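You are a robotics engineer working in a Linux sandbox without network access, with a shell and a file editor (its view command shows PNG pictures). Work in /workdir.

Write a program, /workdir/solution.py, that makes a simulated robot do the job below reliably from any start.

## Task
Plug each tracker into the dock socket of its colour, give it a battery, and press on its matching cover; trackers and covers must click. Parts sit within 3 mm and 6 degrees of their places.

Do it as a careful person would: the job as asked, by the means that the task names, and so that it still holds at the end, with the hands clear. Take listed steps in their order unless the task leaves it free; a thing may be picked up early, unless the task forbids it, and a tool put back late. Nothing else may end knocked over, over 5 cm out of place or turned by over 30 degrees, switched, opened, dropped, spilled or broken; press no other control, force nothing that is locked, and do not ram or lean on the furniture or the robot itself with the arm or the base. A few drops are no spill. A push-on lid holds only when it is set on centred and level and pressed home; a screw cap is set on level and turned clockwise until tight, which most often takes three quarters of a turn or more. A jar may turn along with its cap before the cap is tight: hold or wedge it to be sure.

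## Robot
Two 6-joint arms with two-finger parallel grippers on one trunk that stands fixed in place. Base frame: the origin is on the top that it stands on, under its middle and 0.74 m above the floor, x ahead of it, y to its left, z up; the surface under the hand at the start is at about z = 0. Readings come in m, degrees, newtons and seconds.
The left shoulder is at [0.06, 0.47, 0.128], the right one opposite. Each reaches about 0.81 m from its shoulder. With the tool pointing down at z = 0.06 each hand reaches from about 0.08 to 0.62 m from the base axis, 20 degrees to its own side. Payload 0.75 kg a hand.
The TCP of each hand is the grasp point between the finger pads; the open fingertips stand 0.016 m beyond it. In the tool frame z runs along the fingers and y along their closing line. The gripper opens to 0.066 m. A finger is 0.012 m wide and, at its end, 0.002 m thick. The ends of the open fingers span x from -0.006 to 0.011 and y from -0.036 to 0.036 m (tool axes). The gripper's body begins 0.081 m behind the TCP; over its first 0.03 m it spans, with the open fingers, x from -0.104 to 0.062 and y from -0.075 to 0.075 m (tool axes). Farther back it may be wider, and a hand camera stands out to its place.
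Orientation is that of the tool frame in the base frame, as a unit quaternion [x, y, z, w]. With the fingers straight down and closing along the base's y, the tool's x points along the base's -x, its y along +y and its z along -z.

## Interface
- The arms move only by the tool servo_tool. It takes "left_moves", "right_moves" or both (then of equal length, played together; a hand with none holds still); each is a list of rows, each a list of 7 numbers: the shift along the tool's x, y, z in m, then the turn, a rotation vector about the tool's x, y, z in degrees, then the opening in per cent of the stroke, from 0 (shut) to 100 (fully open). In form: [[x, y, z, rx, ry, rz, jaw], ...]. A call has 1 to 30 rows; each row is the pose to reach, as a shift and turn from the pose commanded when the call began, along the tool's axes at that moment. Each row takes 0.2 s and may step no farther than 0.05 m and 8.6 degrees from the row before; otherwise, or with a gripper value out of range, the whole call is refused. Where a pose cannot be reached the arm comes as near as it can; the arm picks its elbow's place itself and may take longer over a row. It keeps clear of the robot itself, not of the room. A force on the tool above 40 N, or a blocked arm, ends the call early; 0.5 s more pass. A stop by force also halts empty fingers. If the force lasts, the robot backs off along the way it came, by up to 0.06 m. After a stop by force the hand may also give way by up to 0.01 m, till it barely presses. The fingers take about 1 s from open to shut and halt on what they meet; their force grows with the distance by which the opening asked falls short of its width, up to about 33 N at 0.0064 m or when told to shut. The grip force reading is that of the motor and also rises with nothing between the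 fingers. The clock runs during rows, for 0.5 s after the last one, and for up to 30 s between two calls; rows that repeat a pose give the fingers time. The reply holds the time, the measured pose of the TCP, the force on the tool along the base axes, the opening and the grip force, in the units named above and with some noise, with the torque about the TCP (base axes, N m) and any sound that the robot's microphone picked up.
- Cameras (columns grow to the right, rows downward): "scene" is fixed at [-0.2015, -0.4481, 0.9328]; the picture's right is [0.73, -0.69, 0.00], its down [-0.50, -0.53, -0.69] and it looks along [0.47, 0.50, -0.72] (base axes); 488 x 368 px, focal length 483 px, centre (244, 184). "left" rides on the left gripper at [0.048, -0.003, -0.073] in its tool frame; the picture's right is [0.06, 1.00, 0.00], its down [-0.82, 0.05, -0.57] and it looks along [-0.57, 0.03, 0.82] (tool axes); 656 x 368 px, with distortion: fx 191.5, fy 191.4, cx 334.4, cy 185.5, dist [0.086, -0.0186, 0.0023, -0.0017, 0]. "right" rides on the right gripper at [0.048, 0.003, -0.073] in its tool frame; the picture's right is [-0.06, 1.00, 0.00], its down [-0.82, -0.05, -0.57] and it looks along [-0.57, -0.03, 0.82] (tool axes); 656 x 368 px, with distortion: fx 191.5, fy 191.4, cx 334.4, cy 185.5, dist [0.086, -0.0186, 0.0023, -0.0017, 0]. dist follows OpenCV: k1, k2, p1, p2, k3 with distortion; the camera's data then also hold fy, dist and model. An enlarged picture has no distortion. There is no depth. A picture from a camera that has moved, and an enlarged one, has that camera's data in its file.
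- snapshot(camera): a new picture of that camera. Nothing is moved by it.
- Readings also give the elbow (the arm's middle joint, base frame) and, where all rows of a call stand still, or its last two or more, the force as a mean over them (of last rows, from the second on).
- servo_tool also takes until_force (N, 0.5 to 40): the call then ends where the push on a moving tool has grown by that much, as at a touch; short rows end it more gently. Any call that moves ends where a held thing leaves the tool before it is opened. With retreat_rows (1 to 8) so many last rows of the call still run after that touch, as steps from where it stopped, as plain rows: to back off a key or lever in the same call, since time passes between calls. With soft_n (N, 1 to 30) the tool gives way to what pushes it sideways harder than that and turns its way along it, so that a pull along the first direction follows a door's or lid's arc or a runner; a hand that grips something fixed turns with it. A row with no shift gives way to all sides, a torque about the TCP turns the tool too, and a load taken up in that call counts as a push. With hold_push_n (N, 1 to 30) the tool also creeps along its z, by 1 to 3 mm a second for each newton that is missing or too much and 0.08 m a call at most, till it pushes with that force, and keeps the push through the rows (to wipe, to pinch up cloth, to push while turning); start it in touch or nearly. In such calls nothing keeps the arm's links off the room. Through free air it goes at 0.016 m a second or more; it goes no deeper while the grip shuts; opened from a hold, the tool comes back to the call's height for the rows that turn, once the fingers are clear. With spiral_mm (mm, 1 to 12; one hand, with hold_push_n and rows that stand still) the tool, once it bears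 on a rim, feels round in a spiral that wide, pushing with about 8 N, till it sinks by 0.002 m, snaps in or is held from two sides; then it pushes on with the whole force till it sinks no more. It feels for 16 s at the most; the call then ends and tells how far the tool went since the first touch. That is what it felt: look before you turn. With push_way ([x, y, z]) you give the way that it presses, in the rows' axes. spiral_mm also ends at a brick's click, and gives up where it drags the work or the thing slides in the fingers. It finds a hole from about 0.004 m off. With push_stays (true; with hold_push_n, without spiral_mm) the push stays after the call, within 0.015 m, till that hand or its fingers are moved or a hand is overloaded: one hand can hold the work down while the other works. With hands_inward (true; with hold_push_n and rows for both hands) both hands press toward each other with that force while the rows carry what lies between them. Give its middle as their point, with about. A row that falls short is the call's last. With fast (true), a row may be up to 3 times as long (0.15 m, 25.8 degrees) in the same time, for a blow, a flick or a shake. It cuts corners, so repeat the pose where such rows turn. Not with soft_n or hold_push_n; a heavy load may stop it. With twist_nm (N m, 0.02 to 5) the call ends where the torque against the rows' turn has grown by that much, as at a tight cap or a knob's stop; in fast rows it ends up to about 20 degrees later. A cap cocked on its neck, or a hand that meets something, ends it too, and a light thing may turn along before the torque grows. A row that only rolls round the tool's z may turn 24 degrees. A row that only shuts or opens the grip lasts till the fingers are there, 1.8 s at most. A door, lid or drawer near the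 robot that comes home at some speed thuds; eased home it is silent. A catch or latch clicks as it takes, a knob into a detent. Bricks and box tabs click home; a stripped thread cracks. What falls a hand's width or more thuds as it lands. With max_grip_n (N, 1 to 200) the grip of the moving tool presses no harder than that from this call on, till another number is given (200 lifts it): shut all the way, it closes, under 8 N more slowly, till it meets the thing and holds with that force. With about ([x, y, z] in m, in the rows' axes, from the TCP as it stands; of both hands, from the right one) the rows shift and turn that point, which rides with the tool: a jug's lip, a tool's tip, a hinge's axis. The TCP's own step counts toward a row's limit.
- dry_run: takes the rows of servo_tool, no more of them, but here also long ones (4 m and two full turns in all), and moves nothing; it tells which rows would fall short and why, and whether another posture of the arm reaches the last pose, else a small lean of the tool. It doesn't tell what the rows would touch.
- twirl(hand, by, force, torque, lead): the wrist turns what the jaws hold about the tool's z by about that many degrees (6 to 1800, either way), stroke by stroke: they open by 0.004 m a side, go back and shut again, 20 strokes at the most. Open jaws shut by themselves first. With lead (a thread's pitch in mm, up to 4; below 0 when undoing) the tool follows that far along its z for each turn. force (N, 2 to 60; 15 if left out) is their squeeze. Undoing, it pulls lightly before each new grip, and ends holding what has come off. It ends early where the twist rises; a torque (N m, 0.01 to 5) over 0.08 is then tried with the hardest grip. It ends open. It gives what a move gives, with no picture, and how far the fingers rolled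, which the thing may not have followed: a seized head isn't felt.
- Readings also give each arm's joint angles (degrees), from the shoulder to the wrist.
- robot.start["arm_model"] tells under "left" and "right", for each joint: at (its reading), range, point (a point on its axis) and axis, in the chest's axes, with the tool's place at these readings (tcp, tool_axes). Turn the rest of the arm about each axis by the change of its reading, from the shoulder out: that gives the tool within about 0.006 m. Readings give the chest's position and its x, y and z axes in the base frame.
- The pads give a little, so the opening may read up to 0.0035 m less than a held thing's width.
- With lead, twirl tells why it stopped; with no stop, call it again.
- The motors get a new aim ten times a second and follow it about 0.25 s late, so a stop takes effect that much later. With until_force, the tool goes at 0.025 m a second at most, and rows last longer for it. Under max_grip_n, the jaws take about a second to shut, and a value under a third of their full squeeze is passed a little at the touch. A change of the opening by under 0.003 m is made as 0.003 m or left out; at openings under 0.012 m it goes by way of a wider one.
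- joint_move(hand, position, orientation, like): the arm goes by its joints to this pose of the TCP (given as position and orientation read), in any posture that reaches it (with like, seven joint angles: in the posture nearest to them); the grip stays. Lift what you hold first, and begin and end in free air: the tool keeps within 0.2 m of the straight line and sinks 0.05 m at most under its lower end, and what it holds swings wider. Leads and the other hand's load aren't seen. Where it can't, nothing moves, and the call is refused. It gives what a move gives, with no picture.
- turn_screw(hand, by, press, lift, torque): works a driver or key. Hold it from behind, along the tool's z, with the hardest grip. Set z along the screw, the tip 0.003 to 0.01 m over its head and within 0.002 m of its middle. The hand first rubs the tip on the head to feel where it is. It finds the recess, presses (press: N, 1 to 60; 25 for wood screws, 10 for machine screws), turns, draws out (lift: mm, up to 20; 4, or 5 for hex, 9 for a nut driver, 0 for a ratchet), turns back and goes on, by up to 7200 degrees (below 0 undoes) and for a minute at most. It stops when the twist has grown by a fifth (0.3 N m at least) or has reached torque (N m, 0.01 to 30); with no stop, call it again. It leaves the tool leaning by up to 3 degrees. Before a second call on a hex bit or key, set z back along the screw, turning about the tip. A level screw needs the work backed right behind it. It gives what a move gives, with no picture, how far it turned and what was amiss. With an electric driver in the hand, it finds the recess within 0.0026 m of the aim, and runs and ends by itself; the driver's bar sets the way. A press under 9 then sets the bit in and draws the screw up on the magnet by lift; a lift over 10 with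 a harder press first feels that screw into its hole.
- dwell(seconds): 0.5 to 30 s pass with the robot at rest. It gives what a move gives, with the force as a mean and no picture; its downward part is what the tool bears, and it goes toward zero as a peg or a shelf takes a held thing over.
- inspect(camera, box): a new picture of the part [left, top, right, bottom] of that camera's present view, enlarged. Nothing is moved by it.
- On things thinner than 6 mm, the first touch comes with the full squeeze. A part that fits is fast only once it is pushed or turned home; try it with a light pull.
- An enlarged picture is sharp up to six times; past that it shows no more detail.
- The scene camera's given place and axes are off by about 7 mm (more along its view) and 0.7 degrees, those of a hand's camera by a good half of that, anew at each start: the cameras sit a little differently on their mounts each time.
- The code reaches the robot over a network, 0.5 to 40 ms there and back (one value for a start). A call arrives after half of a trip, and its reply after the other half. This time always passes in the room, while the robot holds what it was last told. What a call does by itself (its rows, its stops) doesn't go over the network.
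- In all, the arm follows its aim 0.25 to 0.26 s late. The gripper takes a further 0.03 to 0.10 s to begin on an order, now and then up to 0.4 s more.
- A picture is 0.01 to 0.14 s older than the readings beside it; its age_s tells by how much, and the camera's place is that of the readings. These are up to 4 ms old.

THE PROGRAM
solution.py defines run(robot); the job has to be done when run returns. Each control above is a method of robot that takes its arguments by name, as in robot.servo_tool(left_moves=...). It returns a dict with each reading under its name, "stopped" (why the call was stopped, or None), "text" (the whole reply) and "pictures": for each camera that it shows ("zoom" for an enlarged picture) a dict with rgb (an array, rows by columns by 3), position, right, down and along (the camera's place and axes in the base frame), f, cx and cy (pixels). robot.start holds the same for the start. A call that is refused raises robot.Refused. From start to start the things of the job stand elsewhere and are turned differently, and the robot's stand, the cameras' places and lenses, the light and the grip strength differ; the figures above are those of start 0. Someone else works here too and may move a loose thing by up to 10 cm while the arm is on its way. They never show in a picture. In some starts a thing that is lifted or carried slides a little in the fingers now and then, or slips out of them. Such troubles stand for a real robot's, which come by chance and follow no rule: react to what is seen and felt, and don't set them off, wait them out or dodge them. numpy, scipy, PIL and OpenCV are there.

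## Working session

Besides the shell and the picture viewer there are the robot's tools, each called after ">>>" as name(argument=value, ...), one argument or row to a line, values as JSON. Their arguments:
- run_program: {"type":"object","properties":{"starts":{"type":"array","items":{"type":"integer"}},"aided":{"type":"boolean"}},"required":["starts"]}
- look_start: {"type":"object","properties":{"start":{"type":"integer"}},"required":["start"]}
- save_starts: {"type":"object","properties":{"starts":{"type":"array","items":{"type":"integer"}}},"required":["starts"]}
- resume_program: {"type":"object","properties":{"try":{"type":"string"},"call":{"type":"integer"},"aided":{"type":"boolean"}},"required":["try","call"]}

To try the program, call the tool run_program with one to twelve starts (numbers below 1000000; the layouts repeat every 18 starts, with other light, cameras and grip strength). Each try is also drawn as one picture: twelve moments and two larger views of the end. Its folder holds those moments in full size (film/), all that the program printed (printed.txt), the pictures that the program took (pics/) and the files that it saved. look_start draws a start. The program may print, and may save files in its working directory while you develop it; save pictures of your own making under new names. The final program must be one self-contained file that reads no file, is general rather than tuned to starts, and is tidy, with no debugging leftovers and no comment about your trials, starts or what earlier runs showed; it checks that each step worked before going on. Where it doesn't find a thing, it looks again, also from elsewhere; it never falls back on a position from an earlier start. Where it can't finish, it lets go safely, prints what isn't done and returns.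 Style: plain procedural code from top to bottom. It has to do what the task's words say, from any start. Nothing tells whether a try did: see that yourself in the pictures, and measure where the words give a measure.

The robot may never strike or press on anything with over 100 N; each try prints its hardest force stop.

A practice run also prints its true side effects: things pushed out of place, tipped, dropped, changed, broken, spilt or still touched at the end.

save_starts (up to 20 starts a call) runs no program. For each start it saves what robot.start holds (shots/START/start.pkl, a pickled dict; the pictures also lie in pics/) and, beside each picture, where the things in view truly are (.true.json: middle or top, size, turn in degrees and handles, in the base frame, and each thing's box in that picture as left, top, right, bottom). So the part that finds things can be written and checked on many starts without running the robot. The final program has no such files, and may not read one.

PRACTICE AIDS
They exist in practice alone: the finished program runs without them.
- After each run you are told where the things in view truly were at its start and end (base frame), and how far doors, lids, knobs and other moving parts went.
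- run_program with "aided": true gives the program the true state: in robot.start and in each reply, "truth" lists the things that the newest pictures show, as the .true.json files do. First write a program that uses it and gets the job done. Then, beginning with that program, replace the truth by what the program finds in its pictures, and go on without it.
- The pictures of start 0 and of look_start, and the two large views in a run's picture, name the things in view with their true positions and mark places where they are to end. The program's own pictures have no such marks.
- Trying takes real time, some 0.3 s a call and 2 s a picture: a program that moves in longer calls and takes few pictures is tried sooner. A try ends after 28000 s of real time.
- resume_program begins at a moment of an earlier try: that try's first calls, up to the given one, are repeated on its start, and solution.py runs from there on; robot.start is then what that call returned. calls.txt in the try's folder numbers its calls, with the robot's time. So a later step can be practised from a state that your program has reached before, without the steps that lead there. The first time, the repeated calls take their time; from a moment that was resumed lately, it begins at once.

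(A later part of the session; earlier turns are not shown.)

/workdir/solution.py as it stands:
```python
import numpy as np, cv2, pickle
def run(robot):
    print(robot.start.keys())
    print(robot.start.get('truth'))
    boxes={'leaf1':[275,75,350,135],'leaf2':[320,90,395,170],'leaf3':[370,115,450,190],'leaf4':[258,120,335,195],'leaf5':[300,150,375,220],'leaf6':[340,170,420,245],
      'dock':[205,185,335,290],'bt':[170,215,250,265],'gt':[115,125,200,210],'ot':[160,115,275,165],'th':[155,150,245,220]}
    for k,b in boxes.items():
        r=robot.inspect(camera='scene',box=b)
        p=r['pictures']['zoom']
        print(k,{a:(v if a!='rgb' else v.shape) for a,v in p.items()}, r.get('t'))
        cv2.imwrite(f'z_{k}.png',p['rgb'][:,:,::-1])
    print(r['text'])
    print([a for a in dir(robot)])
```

>>> run_program(
  starts=[0],
  aided=true,
)

```text
start 0: the program ran to its end; ended at 0 s after 11 calls; force stops 0; side effects: none; picture: runs/003_start0/film.png
truly, at the start (base frame, m): backup battery middle [0.123, -0.024, 0.016], turned 138.0 degrees; backup battery middle [0.249, 0.08, 0.016], turned -56.0 degrees; backup battery middle [0.483, -0.245, 0.016], turned -105.0 degrees; blue tracker middle [0.205, 0.171, 0.014], turned -24.0 degrees; blue tracker cover middle [0.332, 0.531, 0.013], turned 31.0 degrees; orange tracker middle [0.425, 0.485, 0.014], turned 156.0 degrees; orange tracker cover middle [0.556, 0.308, 0.013], turned 81.0 degrees; green tracker middle [0.186, 0.358, 0.014], turned -170.0 degrees; green tracker cover middle [0.283, 0.465, 0.013], turned 12.0 degrees; battery holder middle [0.335, -0.25, 0.01], turned -90.0 degrees; tracker holder middle [0.335, 0.285, 0.011], turned -90.0 degrees
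truly, at the end (base frame, m): backup battery middle [0.123, -0.024, 0.016], turned 138.0 degrees; backup battery middle [0.249, 0.08, 0.016], turned -56.0 degrees; backup battery middle [0.483, -0.245, 0.016], turned -105.0 degrees; blue tracker middle [0.205, 0.171, 0.014], turned -24.0 degrees; blue tracker cover middle [0.332, 0.531, 0.013], turned 31.0 degrees; orange tracker middle [0.425, 0.485, 0.014], turned 156.0 degrees; orange tracker cover middle [0.556, 0.308, 0.013], turned 81.0 degrees; green tracker middle [0.186, 0.358, 0.014], turned -170.0 degrees; green tracker cover middle [0.283, 0.465, 0.013], turned 12.0 degrees; battery holder middle [0.335, -0.25, 0.01], turned -90.0 degrees; tracker holder middle [0.335, 0.285, 0.011], turned -90.0 degrees
[ 0.4728,  0.5016, -0.7244]), 'f': 2369.9, 'cx': -13.6, 'cy': 314.0, 'age_s': 0.099, 'rgb': (368, 488, 3)} None
leaf5 {'position': array([-0.2015, -0.4481,  0.9328]), 'right': array([ 0.7277, -0.6859,  0.    ]), 'down': array([-0.4969, -0.5271, -0.6894]), 'along': array([ 0.4728,  0.5016, -0.7244]), 'f': 2539.2, 'cx': -247.5, 'cy': 178.7, 'age_s': 0.115, 'rgb': (368, 488, 3)} None
leaf6 {'position': array([-0.2015, -0.4481,  0.9328]), 'right': array([ 0.7277, -0.6859,  0.    ]), 'down': array([-0.4969, -0.5271, -0.6894]), 'along': array([ 0.4728,  0.5016, -0.7244]), 'f': 2369.9, 'cx': -423.3, 'cy': 68.7, 'age_s': 0.122, 'rgb': (368, 488, 3)} None
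dock {'position': array([-0.2015, -0.4481,  0.9328]), 'right': array([ 0.7277, -0.6859,  0.    ]), 'down': array([-0.4969, -0.5271, -0.6894]), 'along': array([ 0.4728,  0.5016, -0.7244]), 'f': 1692.8, 'cx': 152.9, 'cy': -3.5, 'age_s': 0.118, 'rgb': (368, 488, 3)} None
bt {'position': array([-0.2015, -0.4481,  0.9328]), 'right': array([ 0.7277, -0.6859,  0.    ]), 'down': array([-0.4969, -0.5271, -0.6894]), 'along': array([ 0.4728,  0.5016, -0.7244]), 'f': 2946.3, 'cx': 451.4, 'cy': -157.6, 'age_s': 0.125, 'rgb': (368, 488, 3)} None
gt {'position': array([-0.2015, -0.4481,  0.9328]), 'right': array([ 0.7277, -0.6859,  0.    ]), 'down': array([-0.4969, -0.5271, -0.6894]), 'along': array([ 0.4728,  0.5016, -0.7244]), 'f': 2091.1, 'cx': 618.5, 'cy': 255.4, 'age_s': 0.098, 'rgb': (368, 488, 3)} None
ot {'position': array([-0.2015, -0.4481,  0.9328]), 'right': array([ 0.7277, -0.6859,  0.    ]), 'down': array([-0.4969, -0.5271, -0.6894]), 'along': array([ 0.4728,  0.5016, -0.7244]), 'f': 2049.6, 'cx': 356.5, 'cy': 370.7, 'age_s': 0.104, 'rgb': (368, 488, 3)} None
th {'position': array([-0.2015, -0.4481,  0.9328]), 'right': array([ 0.7277, -0.6859,  0.    ]), 'down': array([-0.4969, -0.5271, -0.6894]), 'along': array([ 0.4728,  0.5016, -0.7244]), 'f': 2539.2, 'cx': 475.3, 'cy': 178.7, 'age_s': 0.101, 'rgb': (368, 488, 3)} None
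5.26 times; it has an f, cx and cy of its own
['Refused', '__class__', '__delattr__', '__dict__', '__dir__', '__doc__', '__eq__', '__firstlineno__', '__format__', '__ge__', '__getattr__', '__getattribute__', '__getstate__', '__gt__', '__hash__', '__init__', '__init_subclass__', '__le__', '__lt__', '__module__', '__ne__', '__new__', '__reduce__', '__reduce_ex__', '__repr__', '__setattr__', '__sizeof__', '__static_attributes__', '__str__', '__subclasshook__', '__weakref__', '_answer', '_n', 'start']
```

```bash
cd /workdir; ls -R runs/003_start0 | head -60; head -c 2500 runs/003_start0/printed.txt; cat > tools/tile.py <<'E'
import sys, cv2, numpy as np
out=sys.argv[1]; cols=int(sys.argv[2]); scale=float(sys.argv[3]); fs=sys.argv[4:]
ims=[cv2.imread(f) for f in fs]
h=max(i.shape[0] for i in ims); w=max(i.shape[1] for i in ims)
rows=(len(ims)+cols-1)//cols
M=np.zeros((rows*h,cols*w,3),np.uint8)
for k,i in enumerate(ims):
    i=i.copy(); cv2.putText(i,fs[k].split('/')[-1][:-4],(3,14),0,0.5,(0,255,255),1)
    M[k//cols*h:k//cols*h+i.shape[0],k%cols*w:k%cols*w+i.shape[1]]=i
if scale!=1: M=cv2.resize(M,None,fx=scale,fy=scale,interpolation=cv2.INTER_AREA if scale<1 else cv2.INTER_CUBIC)
cv2.imwrite(out,M)
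E
python3 tools/tile.py view/a.png 3 1 runs/003_start0/z_leaf*.png;  python3 tools/tile.py view/b.png 3 1 runs/003_start0/z_{dock,bt,gt,ot,th}.png
```

```text
runs/003_start0:
calls.txt
film
film.png
pics
printed.txt
solution.py
z_bt.png
z_dock.png
z_gt.png
z_leaf1.png
z_leaf2.png
z_leaf3.png
z_leaf4.png
z_leaf5.png
z_leaf6.png
z_ot.png
z_th.png

runs/003_start0/film:
00_0s.png
01_0s.png
02_0s.png
03_0s.png
04_0s.png
05_0s.png
06_0s.png
07_0s.png
08_0s.png
09_0s.png
10_0s.png
11_0s.png

runs/003_start0/pics:
000_left.json
000_left.png
000_right.json
000_right.png
000_scene.json
000_scene.png
001_zoom.json
001_zoom.png
002_zoom.json
002_zoom.png
003_zoom.json
003_zoom.png
004_zoom.json
004_zoom.png
005_zoom.json
005_zoom.png
006_zoom.json
006_zoom.png
007_zoom.json
007_zoom.png
008_zoom.json
008_zoom.png
009_zoom.json
009_zoom.png
010_zoom.json
010_zoom.png
dict_keys(['stopped', 'text', 't', 'left_position', 'left_orientation', 'left_force', 'left_moment', 'left_width', 'left_finger_force', 'left_joint angles', 'left_elbow', 'right_position', 'right_orientation', 'right_force', 'right_moment', 'right_width', 'right_finger_force', 'right_joint angles', 'right_elbow', 'chest position', 'chest axes', 'truth', 'pictures', 'arm_model'])
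[{'name': 'backup battery', 'centre': [0.123, -0.024, 0.016], 'size': [0.03, 0.012, 0.032], 'yaw': 138.0, 'tilt': 0, 'foot_top_z': [0.0, 0.032]}, {'name': 'backup battery', 'centre': [0.249, 0.08, 0.016], 'size': [0.03, 0.012, 0.032], 'yaw': -56.0, 'tilt': 0, 'foot_top_z': [0.0, 0.032]}, {'name': 'backup battery', 'centre': [0.483, -0.245, 0.016], 'size': [0.03, 0.012, 0.032], 'yaw': -105.0, 'tilt': 0, 'foot_top_z': [0.0, 0.032]}, {'name': 'blue tracker', 'centre': [0.205, 0.171, 0.014], 'size': [0.05, 0.028, 0.042], 'yaw': -24.0, 'tilt': 90, 'foot_top_z': [0.0, 0.028]}, {'name': 'blue tracker cover', 'centre': [0.332, 0.531, 0.013], 'size': [0.05, 0.028, 0.025], 'yaw': 31.0, 'tilt': 0, 'foot_top_z': [0.0, 0.025]}, {'name': 'orange tracker', 'centre': [0.425, 0.485, 0.014], 'size': [0.05, 0.028, 0.042], 'yaw': 156.0, 'tilt': 90, 'foot_top_z': [0.0, 0.028]}, {'name': 'orange tracker cover', 'centre': [0.556, 0.308, 0.013], 'size': [0.05, 0.028, 0.025], 'yaw': 81.0, 'tilt': 0, 'foot_top_z': [0.0, 0.025]}, {'name': 'green tracker', 'centre': [0.186, 0.358, 0.014], 'size': [0.05, 0.028, 0.042], 'yaw': -170.0, 'tilt': 90, 'foot_top_z': [0.0, 0.028]}, {'name': 'green tracker cover', 'centre': [0.283, 0.465, 0.013], 'size': [0.05, 0.028, 0.025], 'yaw': 12.0, 'tilt': 0, 'foot_top_z': [0.0, 0.025]}, {'name': 'battery holder', 'centre': [0.335, -0.25, 0.01], 'size': [0.06, 0.18, 0.02], 'yaw': -90.0, 'tilt': 0, 'foot_top_z': [0.0, 0.02]}, {'name': 'tracker holder', 'centre': [0.335, 0.285, 0.011], 'size': [0.085, 0.2, 0.022], 'yaw': -90.0, 'tilt': 0, 'foot_top_z': [0.0, 0.022]}]
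leaf1 {'position': array([-0.2015, -0.4481,  0.9328]), 'right': array([ 0.7277, -0.6859,  0.    ]), 'down': array([-0.4969, -0.5271, -0.6894]), 'along': array([ 0.4728,  0.5016, -0.7244]), 'f': 2962.4, 'cx': -176.1, 'cy': 668.5, 'age_s': 0.123, 'rgb': (368, 488, 3)} None
leaf2 {'position': array([-0.2015, -0.4481,  0.9328]), 'right': array([ 0.7277, -0.6859,  0.    ]), 'down': array([-0.4969, -0.5271, -0.6894]), 'along': array([ 0.4728,  0.5016, -0.7244]), 'f': 2221.8, 'cx': -278.1, 'cy': 432.4, 'age_s': 0.096, 'rgb':
```

View /workdir/view/a.png

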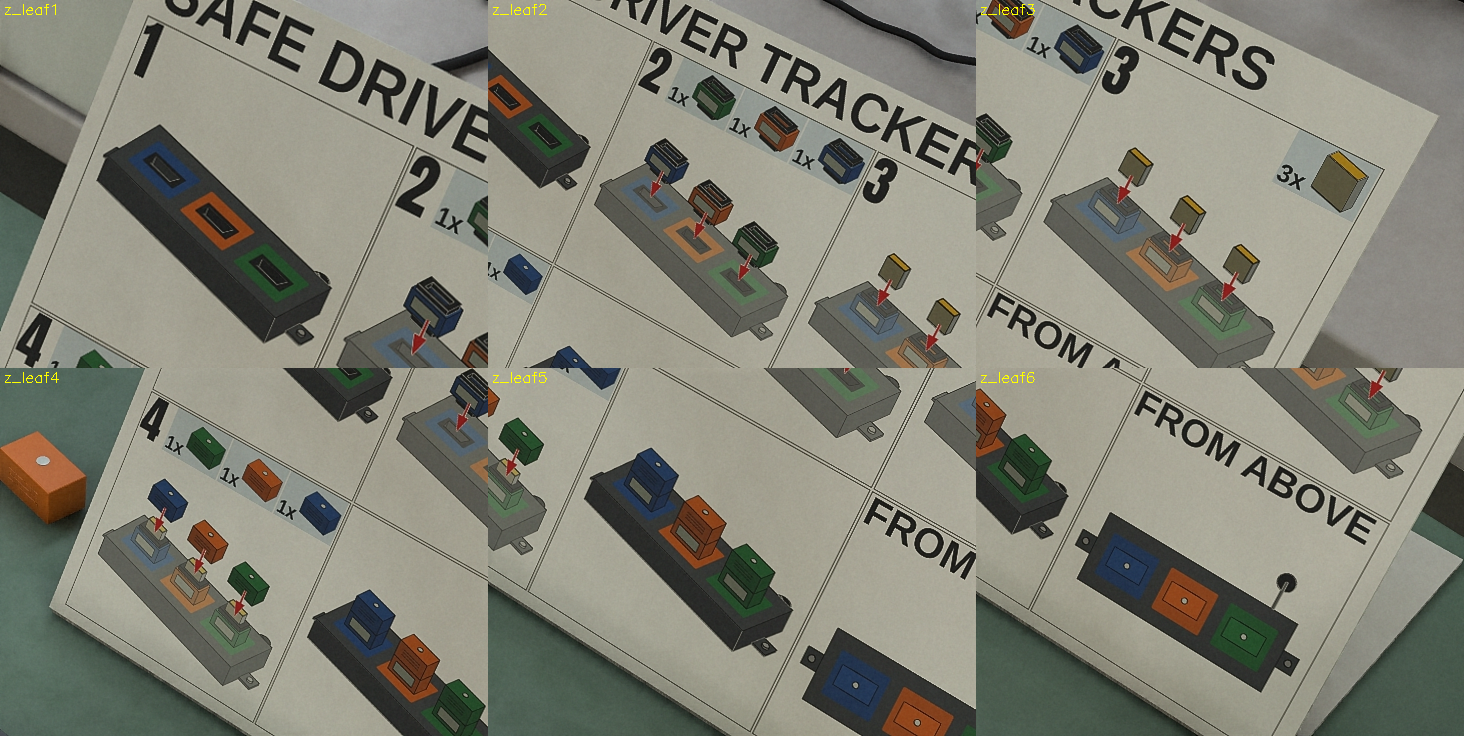

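View /workdir/view/b.png

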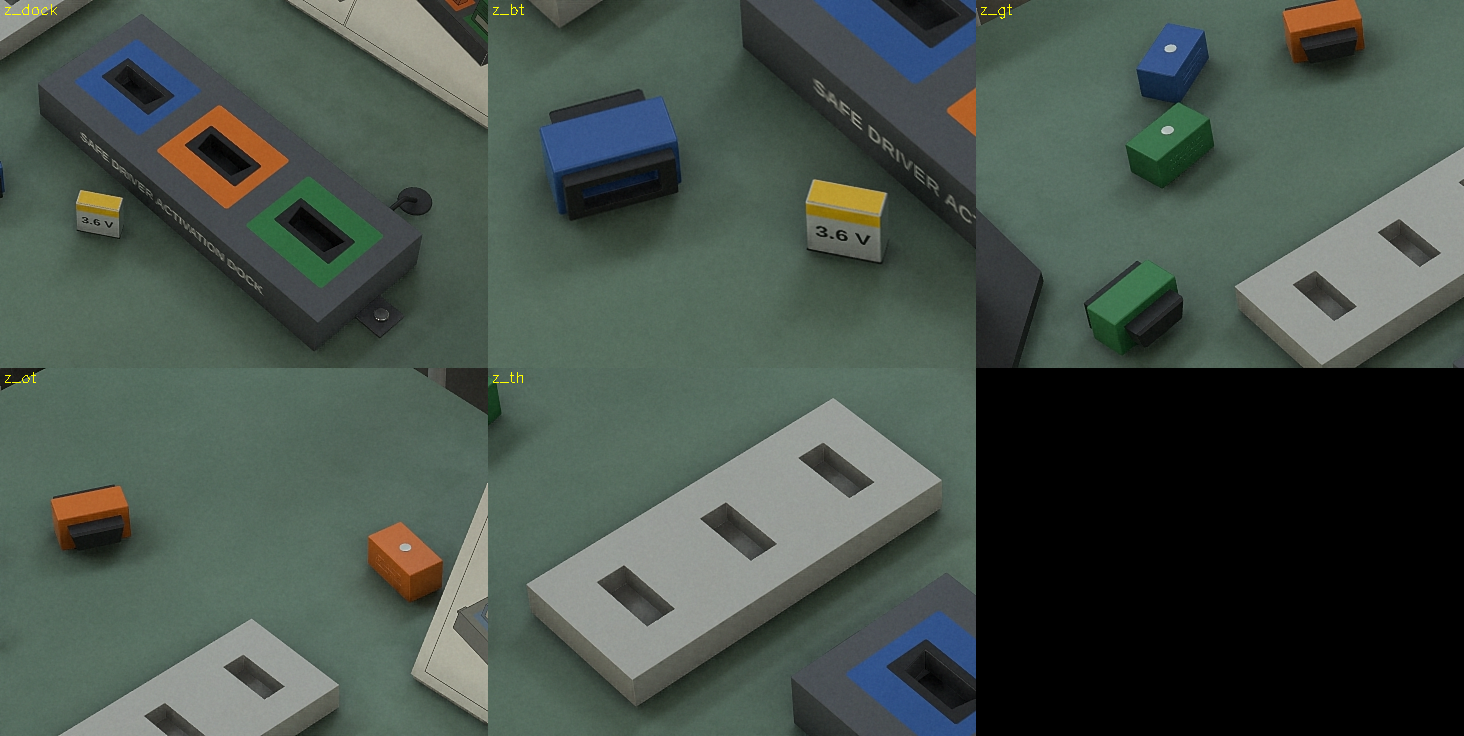

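View /workdir/view/m1.png

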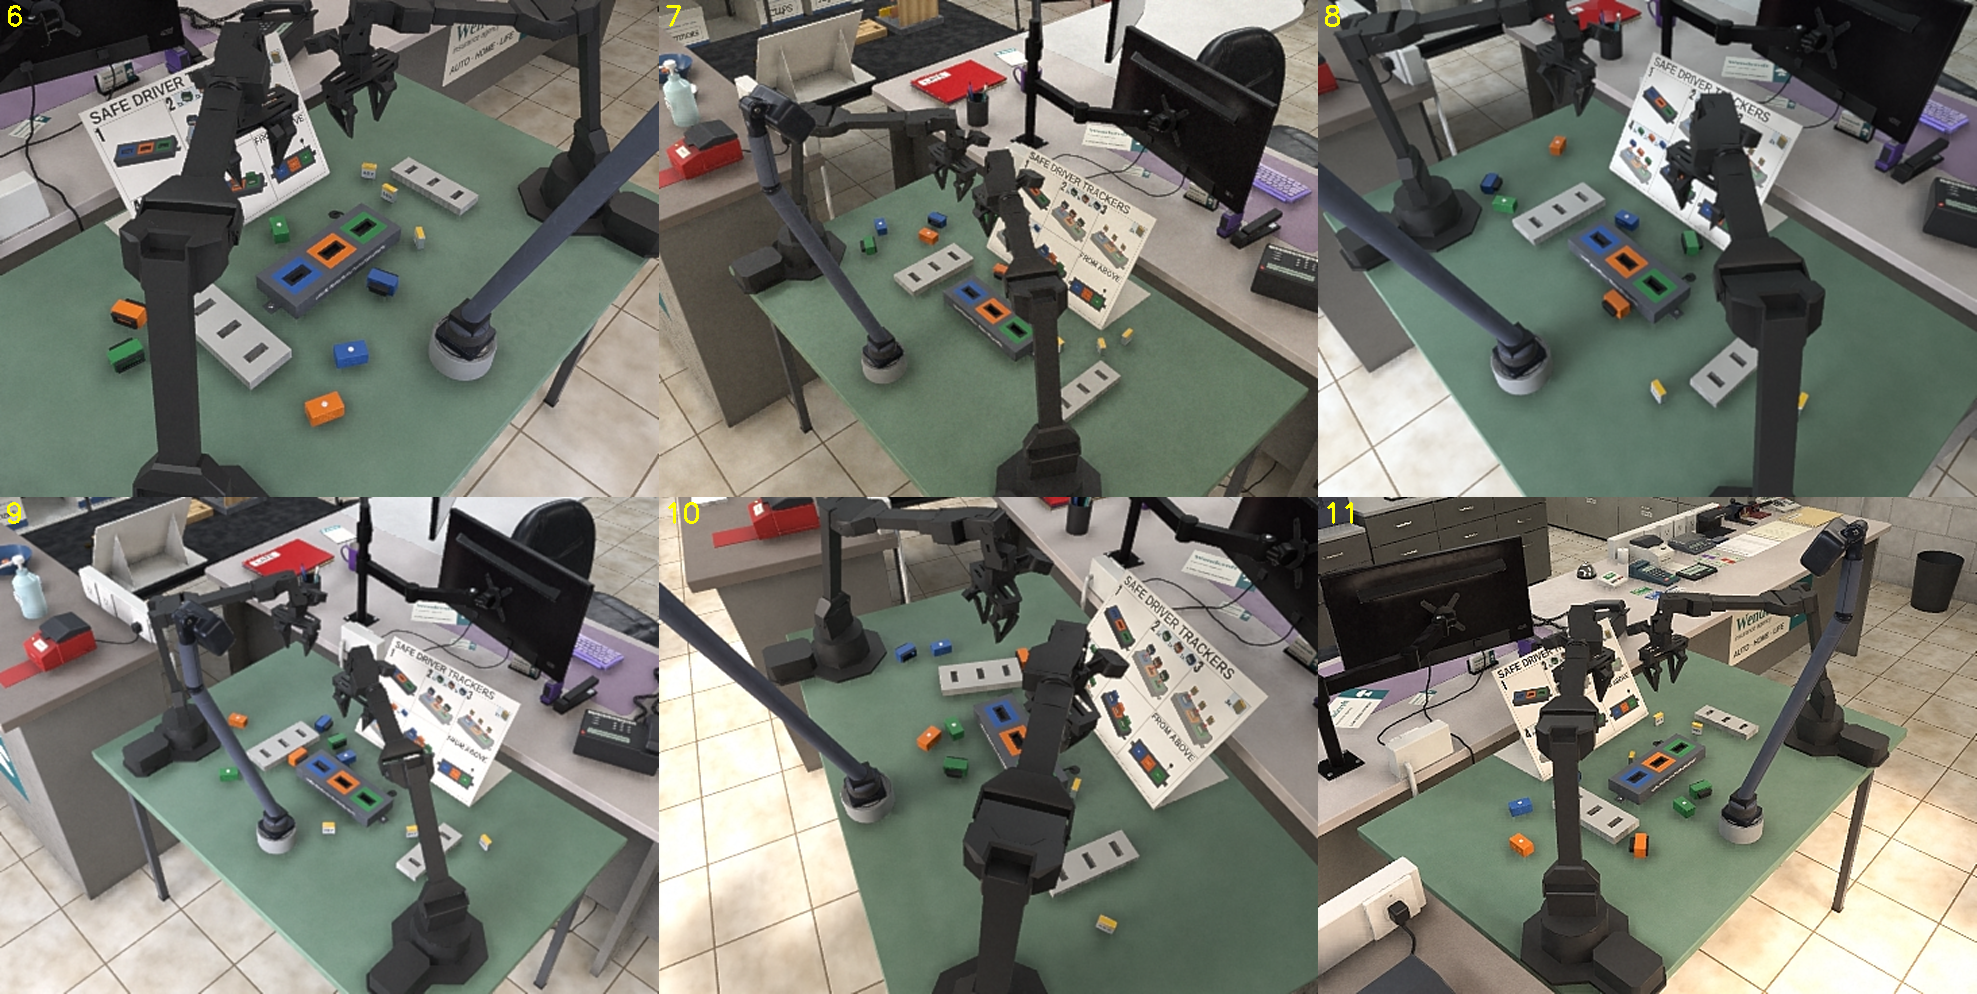

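View /workdir/view/m2.png

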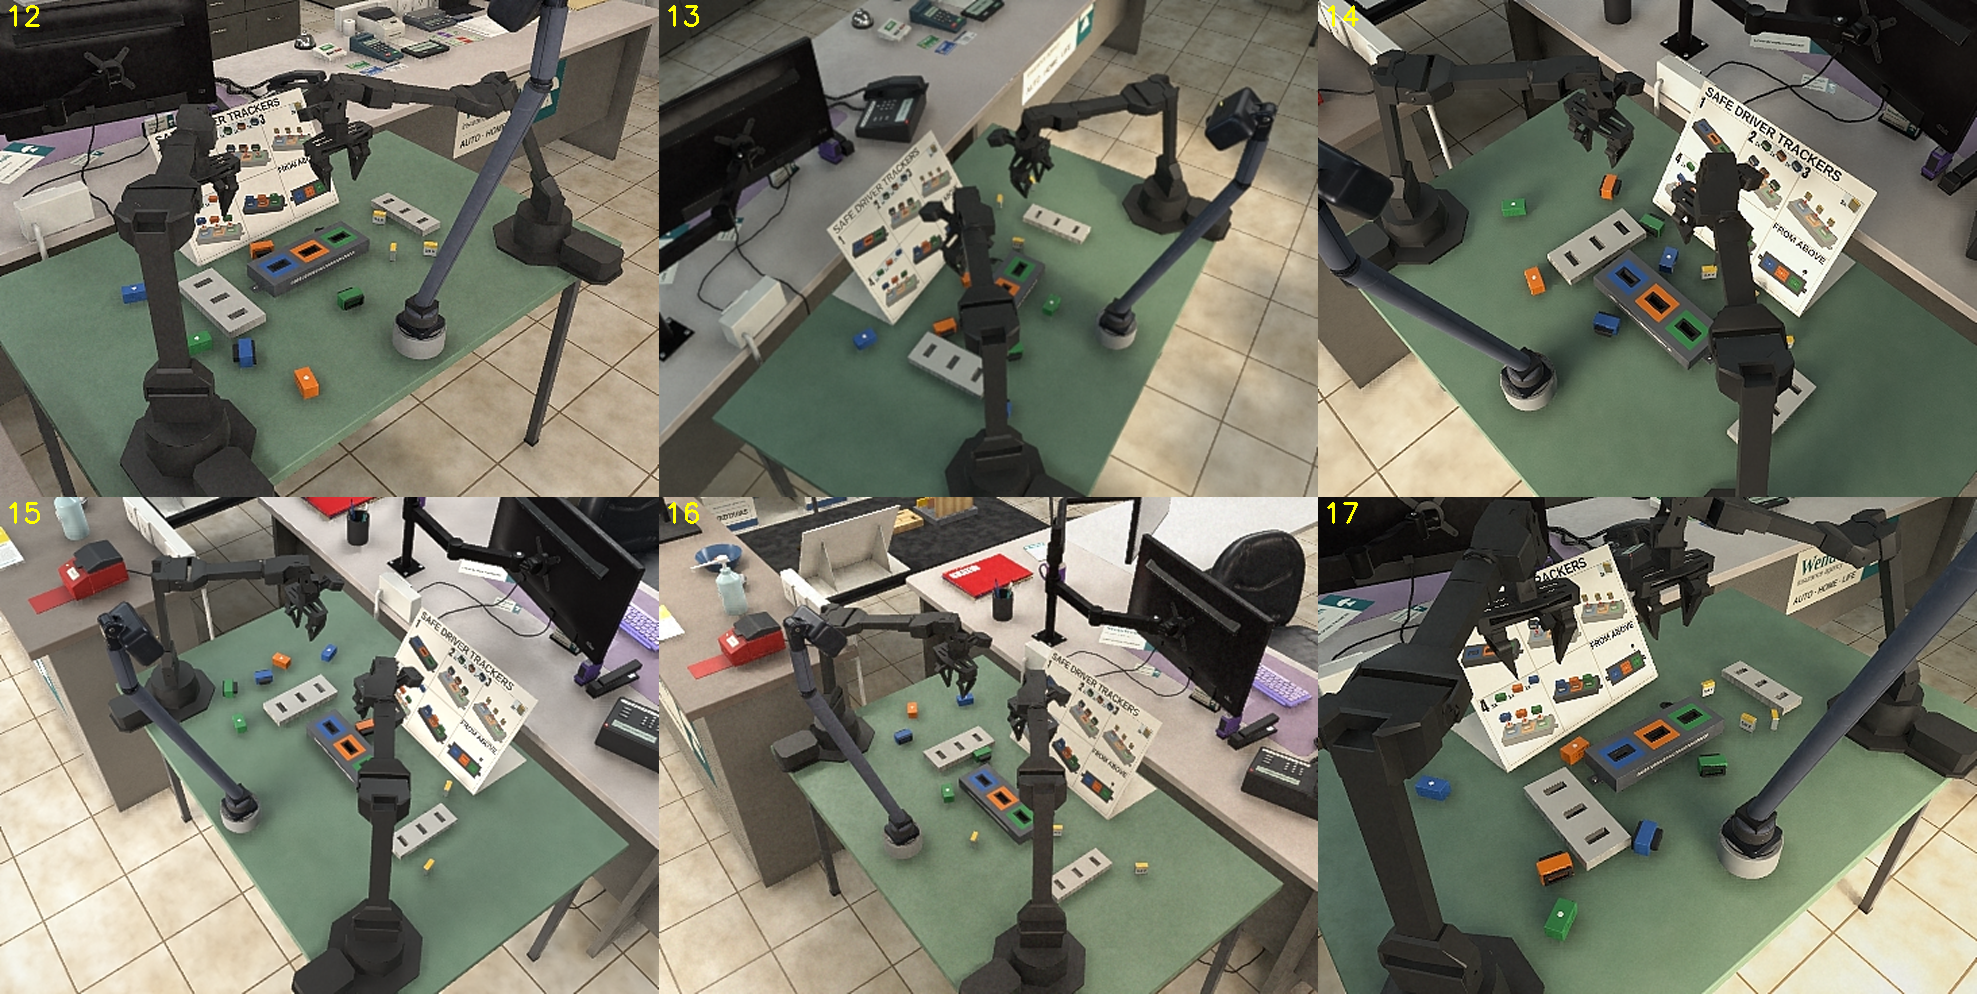

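```bash
cd /workdir
mkdir -p exp; cat > exp/base.py <<'E'
import numpy as np, cv2, pickle, time
from scipy.spatial.transform import Rotation as Rot
LOG=[]
S={}
def T_of(p,R):
    T=np.eye(4);T[:3,:3]=R;T[:3,3]=p;return T
def read(r,h):
    return T_of(r[h+'_position'],Rot.from_quat(r[h+'_orientation']).as_matrix())
def down(p,yaw=0,pitch=0,roll=0):
    R=Rot.from_euler('z',yaw,degrees=True).as_matrix()@np.diag([-1.,1,-1])@Rot.from_euler('yx',[pitch,roll],degrees=True).as_matrix()
    return T_of(p,R)
def note(r,tag):
    S['r']=r
    LOG.append((tag,{k:v for k,v in r.items()},{h:S[h].copy() for h in ('left','right') if h in S}))
    return r
def report(h,tag=''):
    T=read(S['r'],h);C=S[h]
    print(tag,'t',S['r']['t'],'cmd',C[:3,3].round(4),'err mm',((T[:3,3]-C[:3,3])*1000).round(1),'deg',np.degrees(Rot.from_matrix(T[:3,:3]@C[:3,:3].T).as_rotvec()).round(2),'F',S['r'][h+'_force'],'w',S['r'][h+'_width'],S['r']['stopped'])
def jm(robot,h,T):
    S[h]=T.copy()
    r=note(robot.joint_move(hand=h,position=T[:3,3].tolist(),orientation=Rot.from_matrix(T[:3,:3]).as_quat().tolist()),'jm')
    report(h,'jm');return r
def mv(robot,h,T,jaw=None,step=0.03,ang=7,hold=0,**kw):
    if jaw is not None: S[h+'jaw']=jaw
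    jaw=S.get(h+'jaw',100)
    D=np.linalg.inv(S[h])@T
    rv=np.degrees(Rot.from_matrix(D[:3,:3]).as_rotvec())
    n=max(1,int(np.ceil(max(np.linalg.norm(D[:3,3])/step,np.linalg.norm(rv)/ang))))
    rows=[[*(D[:3,3]*k/n),*(rv*k/n),jaw] for k in range(1,n+1)]
    rows+=rows[-1:]*hold
    rows=[[float(x) for x in r] for r in rows]
    S[h]=T.copy()
    r=note(robot.servo_tool(**{h+'_moves':rows},**kw),'mv')
    report(h,'mv');return r
def snap(robot,c,tag):
    r=robot.snapshot(camera=c);LOG.append((tag,r,S['r']));cv2.imwrite(tag+'.png',r['pictures'][c]['rgb'][:,:,::-1]);return r['pictures'][c]
def zoom(robot,c,box,tag):
    r=robot.inspect(camera=c,box=[int(x) for x in box]);LOG.append((tag,r,S['r']));cv2.imwrite(tag+'.png',r['pictures']['zoom']['rgb'][:,:,::-1]);return r['pictures']['zoom']
def save():
    pickle.dump(LOG,open('log.pkl','wb'))
E
cat exp/base.py > solution.py; cat >> solution.py <<'E'
def run(robot):
    note(robot.start,'start')
    t0=time.time()
    r=jm(robot,'left',down([0.35,0.35,0.2]))
    print(r['text']);print(r.keys(), time.time()-t0)
    r=mv(robot,'left',down([0.34,0.10,0.14]))
    print(r['text']);print(r.keys(), r.get('pictures',{}).keys(), time.time()-t0)
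    p=snap(robot,'left','a0');print(time.time()-t0)
    p=zoom(robot,'left',[0,0,656,368],'a1');print({k:v for k,v in p.items() if k!='rgb'},p['rgb'].shape,time.time()-t0)
    p=zoom(robot,'left',[234,0,434,120],'a2');print({k:v for k,v in p.items() if k!='rgb'},p['rgb'].shape)
    p=zoom(robot,'left',[0,0,200,200],'a3');print({k:v for k,v in p.items() if k!='rgb'},p['rgb'].shape)
    for d in ([1,0,0],[1,0,0],[1,0,0],[1,0,0],[-1,0,0],[-1,0,0],[-1,0,0],[-1,0,0],[-2,0,0],[0,1,0],[0,1,0],[0,2,0],[0,-1,0],[0,-1,0],[0,-2,0],[0,-2,0],[0,0,1],[0,0,2],[0,0,2],[0,0,4],[0,0,4],[0,0,-2],[0,0,-2],[0,0,-2],[0,0,-4],[0,0,-4]):
        T=S['left'].copy();T[:3,3]+=np.array(d)*0.001
        mv(robot,'left',T)
    print(time.time()-t0)
    r=note(robot.dwell(seconds=3),'dw');report('left')
    mv(robot,'left',down([0.31,0.085,0.07]))
    snap(robot,'left','a4')
    zoom(robot,'left',[234,60,434,180],'a5')
    mv(robot,'left',down([0.31,0.085,0.14]))
    mv(robot,'left',down([0.18,0.17,0.12]))
    mv(robot,'left',down([0.18,0.17,0.07]))
    snap(robot,'left','a6')
    zoom(robot,'left',[234,60,434,200],'a7')
    save()
E
```

```text
(no output)
```

>>> run_program(
  starts=[0],
  aided=true,
)

```text
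start 0: the program ran to its end; ended at 31 s after 41 calls; force stops 0; side effects: none; picture: runs/004_start0/film.png
truly, at the start (base frame, m): backup battery middle [0.123, -0.024, 0.016], turned 138.0 degrees; backup battery middle [0.249, 0.08, 0.016], turned -56.0 degrees; backup battery middle [0.483, -0.245, 0.016], turned -105.0 degrees; blue tracker middle [0.205, 0.171, 0.014], turned -24.0 degrees; blue tracker cover middle [0.332, 0.531, 0.013], turned 31.0 degrees; orange tracker middle [0.425, 0.485, 0.014], turned 156.0 degrees; orange tracker cover middle [0.556, 0.308, 0.013], turned 81.0 degrees; green tracker middle [0.186, 0.358, 0.014], turned -170.0 degrees; green tracker cover middle [0.283, 0.465, 0.013], turned 12.0 degrees; battery holder middle [0.335, -0.25, 0.01], turned -90.0 degrees; tracker holder middle [0.335, 0.285, 0.011], turned -90.0 degrees
truly, at the end (base frame, m): backup battery middle [0.123, -0.024, 0.016], turned 138.0 degrees; backup battery middle [0.249, 0.08, 0.016], turned -56.0 degrees; backup battery middle [0.483, -0.245, 0.016], turned -105.0 degrees; blue tracker middle [0.205, 0.171, 0.014], turned -24.0 degrees; blue tracker cover middle [0.332, 0.531, 0.013], turned 31.0 degrees; orange tracker middle [0.425, 0.485, 0.014], turned 156.0 degrees; orange tracker cover middle [0.556, 0.308, 0.013], turned 81.0 degrees; green tracker middle [0.186, 0.358, 0.014], turned -170.0 degrees; tracker holder middle [0.335, 0.285, 0.011], turned -90.0 degrees; battery holder middle [0.335, -0.25, 0.01], turned -90.0 degrees; leaflet middle [0.599, 0.029, 0.133], turned -86.0 degrees
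8 0.101 0.14 ] err mm [ 1.   0.  -7.5] deg [0.8  0.46 0.  ] F [4.8, -6.7, 4.0] w 0.0659 None
mv t 11.8 cmd [0.338 0.102 0.14 ] err mm [ 0.1  0.7 -9.5] deg [1.15 0.69 0.  ] F [8.2, -10.0, 4.0] w 0.0659 None
mv t 12.5 cmd [0.338 0.104 0.14 ] err mm [ -0.6  -0.8 -11.6] deg [1.26 0.8  0.  ] F [8.3, -11.4, 4.5] w 0.0659 None
mv t 13.2 cmd [0.338 0.103 0.14 ] err mm [ -0.7   0.5 -11.8] deg [1.26 0.92 0.  ] F [5.9, -9.0, 3.7] w 0.0659 None
mv t 13.9 cmd [0.338 0.102 0.14 ] err mm [ -0.8   1.5 -11.8] deg [1.26 0.92 0.  ] F [-0.2, -1.0, 0.2] w 0.0659 None
mv t 14.7 cmd [0.338 0.1   0.14 ] err mm [  0.    2.9 -11. ] deg [1.15 0.8  0.  ] F [-8.7, 11.5, -5.2] w 0.0659 None
mv t 15.4 cmd [0.338 0.098 0.14 ] err mm [ 0.1  3.6 -9.2] deg [0.92 0.57 0.  ] F [-9.3, 13.7, -5.2] w 0.0659 None
mv t 16.1 cmd [0.338 0.098 0.141] err mm [-0.1  3.1 -9.5] deg [0.92 0.57 0.  ] F [-10.2, 12.9, -4.8] w 0.0659 None
mv t 16.8 cmd [0.338 0.098 0.143] err mm [-0.2  2.9 -9.4] deg [0.92 0.57 0.  ] F [-8.9, 13.9, -5.9] w 0.0659 None
mv t 17.6 cmd [0.338 0.098 0.145] err mm [ 0.4  2.5 -9.8] deg [0.92 0.57 0.  ] F [-9.1, 13.6, -6.0] w 0.0659 None
mv t 18.4 cmd [0.338 0.098 0.149] err mm [  0.    2.8 -11.6] deg [1.03 0.69 0.  ] F [-7.9, 11.5, -5.4] w 0.0659 None
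mv t 19.1 cmd [0.338 0.098 0.153] err mm [ -0.3   2.6 -12.6] deg [1.26 0.8  0.  ] F [-7.4, 11.2, -6.5] w 0.0659 None
mv t 19.9 cmd [0.338 0.098 0.151] err mm [ 0.   2.4 -9.2] deg [1.15 0.8  0.  ] F [-1.5, 2.1, -0.4] w 0.0659 None
mv t 20.6 cmd [0.338 0.098 0.149] err mm [ 0.8  1.5 -7.5] deg [0.92 0.57 0.  ] F [4.1, -5.5, 4.5] w 0.0659 None
mv t 21.3 cmd [0.338 0.098 0.147] err mm [ 1.1  0.9 -6.4] deg [0.69 0.34 0.  ] F [4.4, -7.0, 6.1] w 0.0659 None
mv t 22.1 cmd [0.338 0.098 0.143] err mm [ 0.6  1.5 -6.3] deg [0.69 0.34 0.  ] F [4.5, -6.4, 6.2] w 0.0659 None
mv t 22.8 cmd [0.338 0.098 0.139] err mm [ 0.3  1.9 -6.1] deg [0.69 0.46 0.  ] F [5.1, -6.7, 5.9] w 0.0659 None
19.681023836135864
 t 26.3 cmd [0.338 0.098 0.139] err mm [-0.2  1.9 -7.1] deg [0.8  0.46 0.  ] F [4.8, -3.8, 3.6] w 0.0659 None
mv t 27.4 cmd [0.31  0.085 0.07 ] err mm [ 1.   1.5 -0.9] deg [0.23 0.11 0.11] F [2.6, -1.7, 6.2] w 0.0659 None
mv t 28.6 cmd [0.31  0.085 0.14 ] err mm [ -0.7   3.7 -24.2] deg [2.52 1.49 0.11] F [0.4, 0.8, -9.0] w 0.0659 None
mv t 30.4 cmd [0.18 0.17 0.12] err mm [ 1.1 -0.3 -9. ] deg [1.83 0.57 0.11] F [7.0, -13.3, 0.8] w 0.0659 None
mv t 31.3 cmd [0.18 0.17 0.07] err mm [ 0.4 -0.8  2.4] deg [ 0.11 -0.11  0.  ] F [0.1, -1.8, 5.7] w 0.0659 None
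```

```bash
cd /workdir; head -75 runs/004_start0/printed.txt | cut -c1-420; python3 tools/tile.py view/a.png 3 1 runs/004_start0/a[0-7].png
```

```text
jm t 1.2 cmd [0.35 0.35 0.2 ] err mm [0.2 1.7 1.6] deg [ 0.11 -0.11  0.11] F [2.5, 0.1, 6.9] w 0.0659 None
t: 1.2
left_position: [0.3502, 0.3517, 0.2016]
left_orientation: [-0.001, 1.0, 0.001, 0.001]
left_force: [2.5, 0.1, 6.9]
left_moment: [0.13, 0.31, -0.01]
left_width: 0.0659
left_finger_force: 0.0
left_joint angles: [22.3, -8.4, 0.0, 104.6, -0.2, 83.8, 22.4]
left_elbow: [0.0739, 0.4638, 0.434]
right_position: [0.3958, -0.4692, 0.2047]
right_orientation: [0.002, 1.0, 0.001, -0.005]
right_force: [-4.1, 0.2, -3.8]
right_moment: [-0.02, -0.45, 0.0]
right_width: 0.0659
right_finger_force: 0.1
right_joint angles: [0.1, -3.9, 0.0, 99.0, 0.1, 85.5, 0.2]
right_elbow: [0.0991, -0.4701, 0.4309]
chest position: [-0.0, -0.0, 0.128]
chest axes: [[1.0, 0.0, 0.0], [0.0, 1.0, 0.0], [0.0, 0.0, 1.0]]
dict_keys(['stopped', 'text', 't', 'left_position', 'left_orientation', 'left_force', 'left_moment', 'left_width', 'left_finger_force', 'left_joint angles', 'left_elbow', 'right_position', 'right_orientation', 'right_force', 'right_moment', 'right_width', 'right_finger_force', 'right_joint angles', 'right_elbow', 'chest position', 'chest axes', 'truth', 'pictures']) 0.9224028587341309
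mv t 3.5 cmd [0.34 0.1  0.14] err mm [-1.8  4.3 -5.8] deg [0.57 0.34 0.  ] F [-11.6, 15.1, -5.1] w 0.0659 None
t: 3.5
left_position: [0.3382, 0.1043, 0.1342]
left_orientation: [0.0, 1.0, 0.005, -0.003]
left_force: [-11.6, 15.1, -5.1]
left_moment: [-0.23, -0.34, -0.08]
left_width: 0.0659
left_finger_force: 0.1
left_joint angles: [52.8, 21.7, 0.0, 78.0, -0.1, 81.0, 52.7]
left_elbow: [0.1609, 0.3379, 0.3849]
right_position: [0.3958, -0.4692, 0.2048]
right_orientation: [0.002, 1.0, 0.001, -0.005]
right_force: [-3.4, -0.3, -2.7]
right_moment: [0.0, -0.38, 0.01]
right_width: 0.0659
right_finger_force: 0.0
right_joint angles: [0.0, -3.9, 0.0, 99.0, 0.1, 85.6, 0.2]
right_elbow: [0.0991, -0.4701, 0.4309]
left joints allow a turn about the tool's z of: [220.0, -120.0]
chest position: [-0.0, -0.0, 0.128]
chest axes: [[1.0, 0.0, 0.0], [0.0, 1.0, 0.0], [0.0, 0.0, 1.0]]
dict_keys(['stopped', 'text', 't', 'left_position', 'left_orientation', 'left_force', 'left_moment', 'left_width', 'left_finger_force', 'left_joint angles', 'left_elbow', 'right_position', 'right_orientation', 'right_force', 'right_moment', 'right_width', 'right_finger_force', 'right_joint angles', 'right_elbow', "left joints allow a turn about the tool's z of", 'chest position', 'chest axes', 'truth', 'pictures']) d
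3.315861701965332
{'position': array([0.2907, 0.1005, 0.2073]), 'right': array([-0.0596,  0.9981,  0.0102]), 'down': array([0.8196, 0.0431, 0.5713]), 'along': array([ 0.5699,  0.0424, -0.8206]), 'f': 205.3, 'cx': 332.3, 'cy': 188.8, 'age_s': 0.121} (373, 656, 3) 3.743013381958008
{'position': array([0.2907, 0.1004, 0.2072]), 'right': array([-0.0597,  0.9981,  0.0103]), 'down': array([0.8196, 0.0432, 0.5713]), 'along': array([ 0.5698,  0.0425, -0.8207]), 'f': 635.2, 'cx': 328.3, 'cy': 584.6, 'age_s': 0.104} (373, 656, 3)
{'position': array([0.2908, 0.1003, 0.2072]), 'right': array([-0.0598,  0.9981,  0.0103]), 'down': array([0.8196, 0.0432, 0.5713]), 'along': array([ 0.5698,  0.0426, -0.8207]), 'f': 381.1, 'cx': 621.8, 'cy': 345.5, 'age_s': 0.111} (373, 656, 3)
mv t 4.5 cmd [0.341 0.1   0.14 ] err mm [-1.8  2.3 -6.4] deg [0.57 0.34 0.  ] F [-11.0, 15.8, -4.8] w 0.0659 None
mv t 5.2 cmd [0.342 0.1   0.14 ] err mm [-2.7  2.2 -6.3] deg [0.57 0.34 0.  ] F [-10.3, 14.3, -4.7] w 0.0659 None
mv t 5.9 cmd [0.343 0.1   0.14 ] err mm [-3.1  1.5 -6.2] deg [0.57 0.34 0.  ] F [-12.7, 15.7, -4.7] w 0.0659 None
mv t 6.6 cmd [0.344 0.1   0.14 ] err mm [-3.2  1.2 -6.4] deg [0.57 0.34 0.  ] F [-12.9, 15.0, -4.5] w 0.0659 None
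mv t 7.4 cmd [0.343 0.1   0.14 ] err mm [-2.1  1.2 -6.3] deg [0.57 0.34 0.  ] F [-7.1, 8.6, -2.2] w 0.0659 None
mv t 8.1 cmd [0.342 0.1   0.14 ] err mm [-1.   1.2 -6.3] deg [0.57 0.34 0.  ] F [-6.3, 7.3, -1.4] w 0.0659 None
mv t 8.8 cmd [0.341 0.1   0.14 ] err mm [ 0.   1.2 -6.3] deg [0.57 0.34 0.  ] F [-1.4, 2.3, 0.6] w 0.0659 None
mv t 9.6 cmd [0.34 0.1  0.14] err mm [ 0.8  1.2 -6.4] deg [0.57 0.46 0.  ] F [4.1, -2.7, 3.1] w 0.0659 None
mv t 10.3 cmd [0.338 0.1   0.14 ] err mm [ 1.1  1.  -7.3] deg [0.8  0.46 0.  ] F [6.5, -6.7, 6.4] w 0.0659 None
mv t 11.0 cmd [0.338 0.101 0.14 ] err mm [ 1.   0.  -7.5] deg [0.8  0.46 0.  ] F [4.8, -6.7, 4.0] w 0.0659 None
mv t 11.8 cmd [0.338 0.102 0.14 ] err mm [ 0.1  0.7 -9.5] deg [1.15 0.69 0.  ] F [8.2, -10.0, 4.0] w 0.0659 None
mv t 12.5 cmd [0.338 0.104 0.14 ] err mm [ -0.6  -0.8 -11.6] deg [1.26 0.8  0.  ] F [8.3, -11.4, 4.5] w 0.0659 None
mv t 13.2 cmd [0.338 0.103 0.14 ] err mm [ -0.7   0.5 -11.8] deg [1.26 0.92 0.  ] F [5.9, -9.0, 3.7] w 0.0659 None
mv t 13.9 cmd [0.338 0.102 0.14 ] err mm [ -0.8   1.5 -11.8] deg [1.26 0.92 0.  ] F [-0.2, -1.0, 0.2] w 0.0659 None
mv t 14.7 cmd [0.338 0.1   0.14 ] err mm [  0.    2.9 -11. ] deg [1.15 0.8  0.  ] F [-8.7, 11.5, -5.2] w 0.0659 None
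mv t 15.4 cmd [0.338 0.098 0.14 ] err mm [ 0.1  3.6 -9.2] deg [0.92 0.57 0.  ] F [-9.3, 13.7, -5.2] w 0.0659 None
mv t 16.1 cmd [0.338 0.098 0.141] err mm [-0.1  3.1 -9.5] deg [0.92 0.57 0.  ] F [-10.2, 12.9, -4.8] w 0.0659 None
mv t 16.8 cmd [0.338 0.098 0.143] err mm [-0.2  2.9 -9.4] deg [0.92 0.57 0.  ] F [-8.9, 13.9, -5.9] w 0.0659 None
mv t 17.6 cmd [0.338 0.098 0.145] err mm [ 0.4  2.5 -9.8] deg [0.92 0.57 0.  ] F [-9.1, 13.6, -6.0] w 0.0659 None
mv t 18.4 cmd [0.338 0.098 0.149] err mm [  0.    2.8 -11.6] deg [1.03 0.69 0.  ] F [-7.9, 11.5, -5.4] w 0.0659 None
mv t 19.1 cmd [0.338 0.098 0.153] err mm [ -0.3   2.6 -12.6] deg [1.26 0.8  0.  ] F [-7.4, 11.2, -6.5] w 0.0659 None
mv t 19.9 cmd [0.338 0.098 0.151] err mm [ 0.   2.4 -9.2] deg [1.15 0.8  0.  ] F [-1.5, 2.1, -0.4] w 0.0659 None
mv t 20.6 cmd [0.338 0.098 0.149] err mm [ 0.8  1.5 -7.5] deg [0.92 0.57 0.  ] F [4.1, -5.5, 4.5] w 0.0659 None
mv t 21.3 cmd [0.338 0.098 0.147] err mm [ 1.1  0.9 -6.4] deg [0.69 0.34 0.  ] F [4.4, -7.0, 6.1] w 0.0659 None
mv t 22.1 cmd [0.338 0.098 0.143] err mm [ 0.6  1.5 -6.3] deg [0.69 0.34 0.  ] F [4.5, -6.4, 6.2] w 0.0659 None
mv t 22.8 cmd [0.338 0.098 0.139] err mm [ 0.3  1.9 -6.1] deg [0.69 0.46 0.  ] F [5.1, -6.7, 5.9] w 0.0659 None
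19.681023836135864
 t 26.3 cmd [0.338 0.098 0.139] err mm [-0.2  1.9 -7.1] deg [0.8  0.46 0.  ] F [4.8, -3.8, 3.6] w 0.0659 None
```

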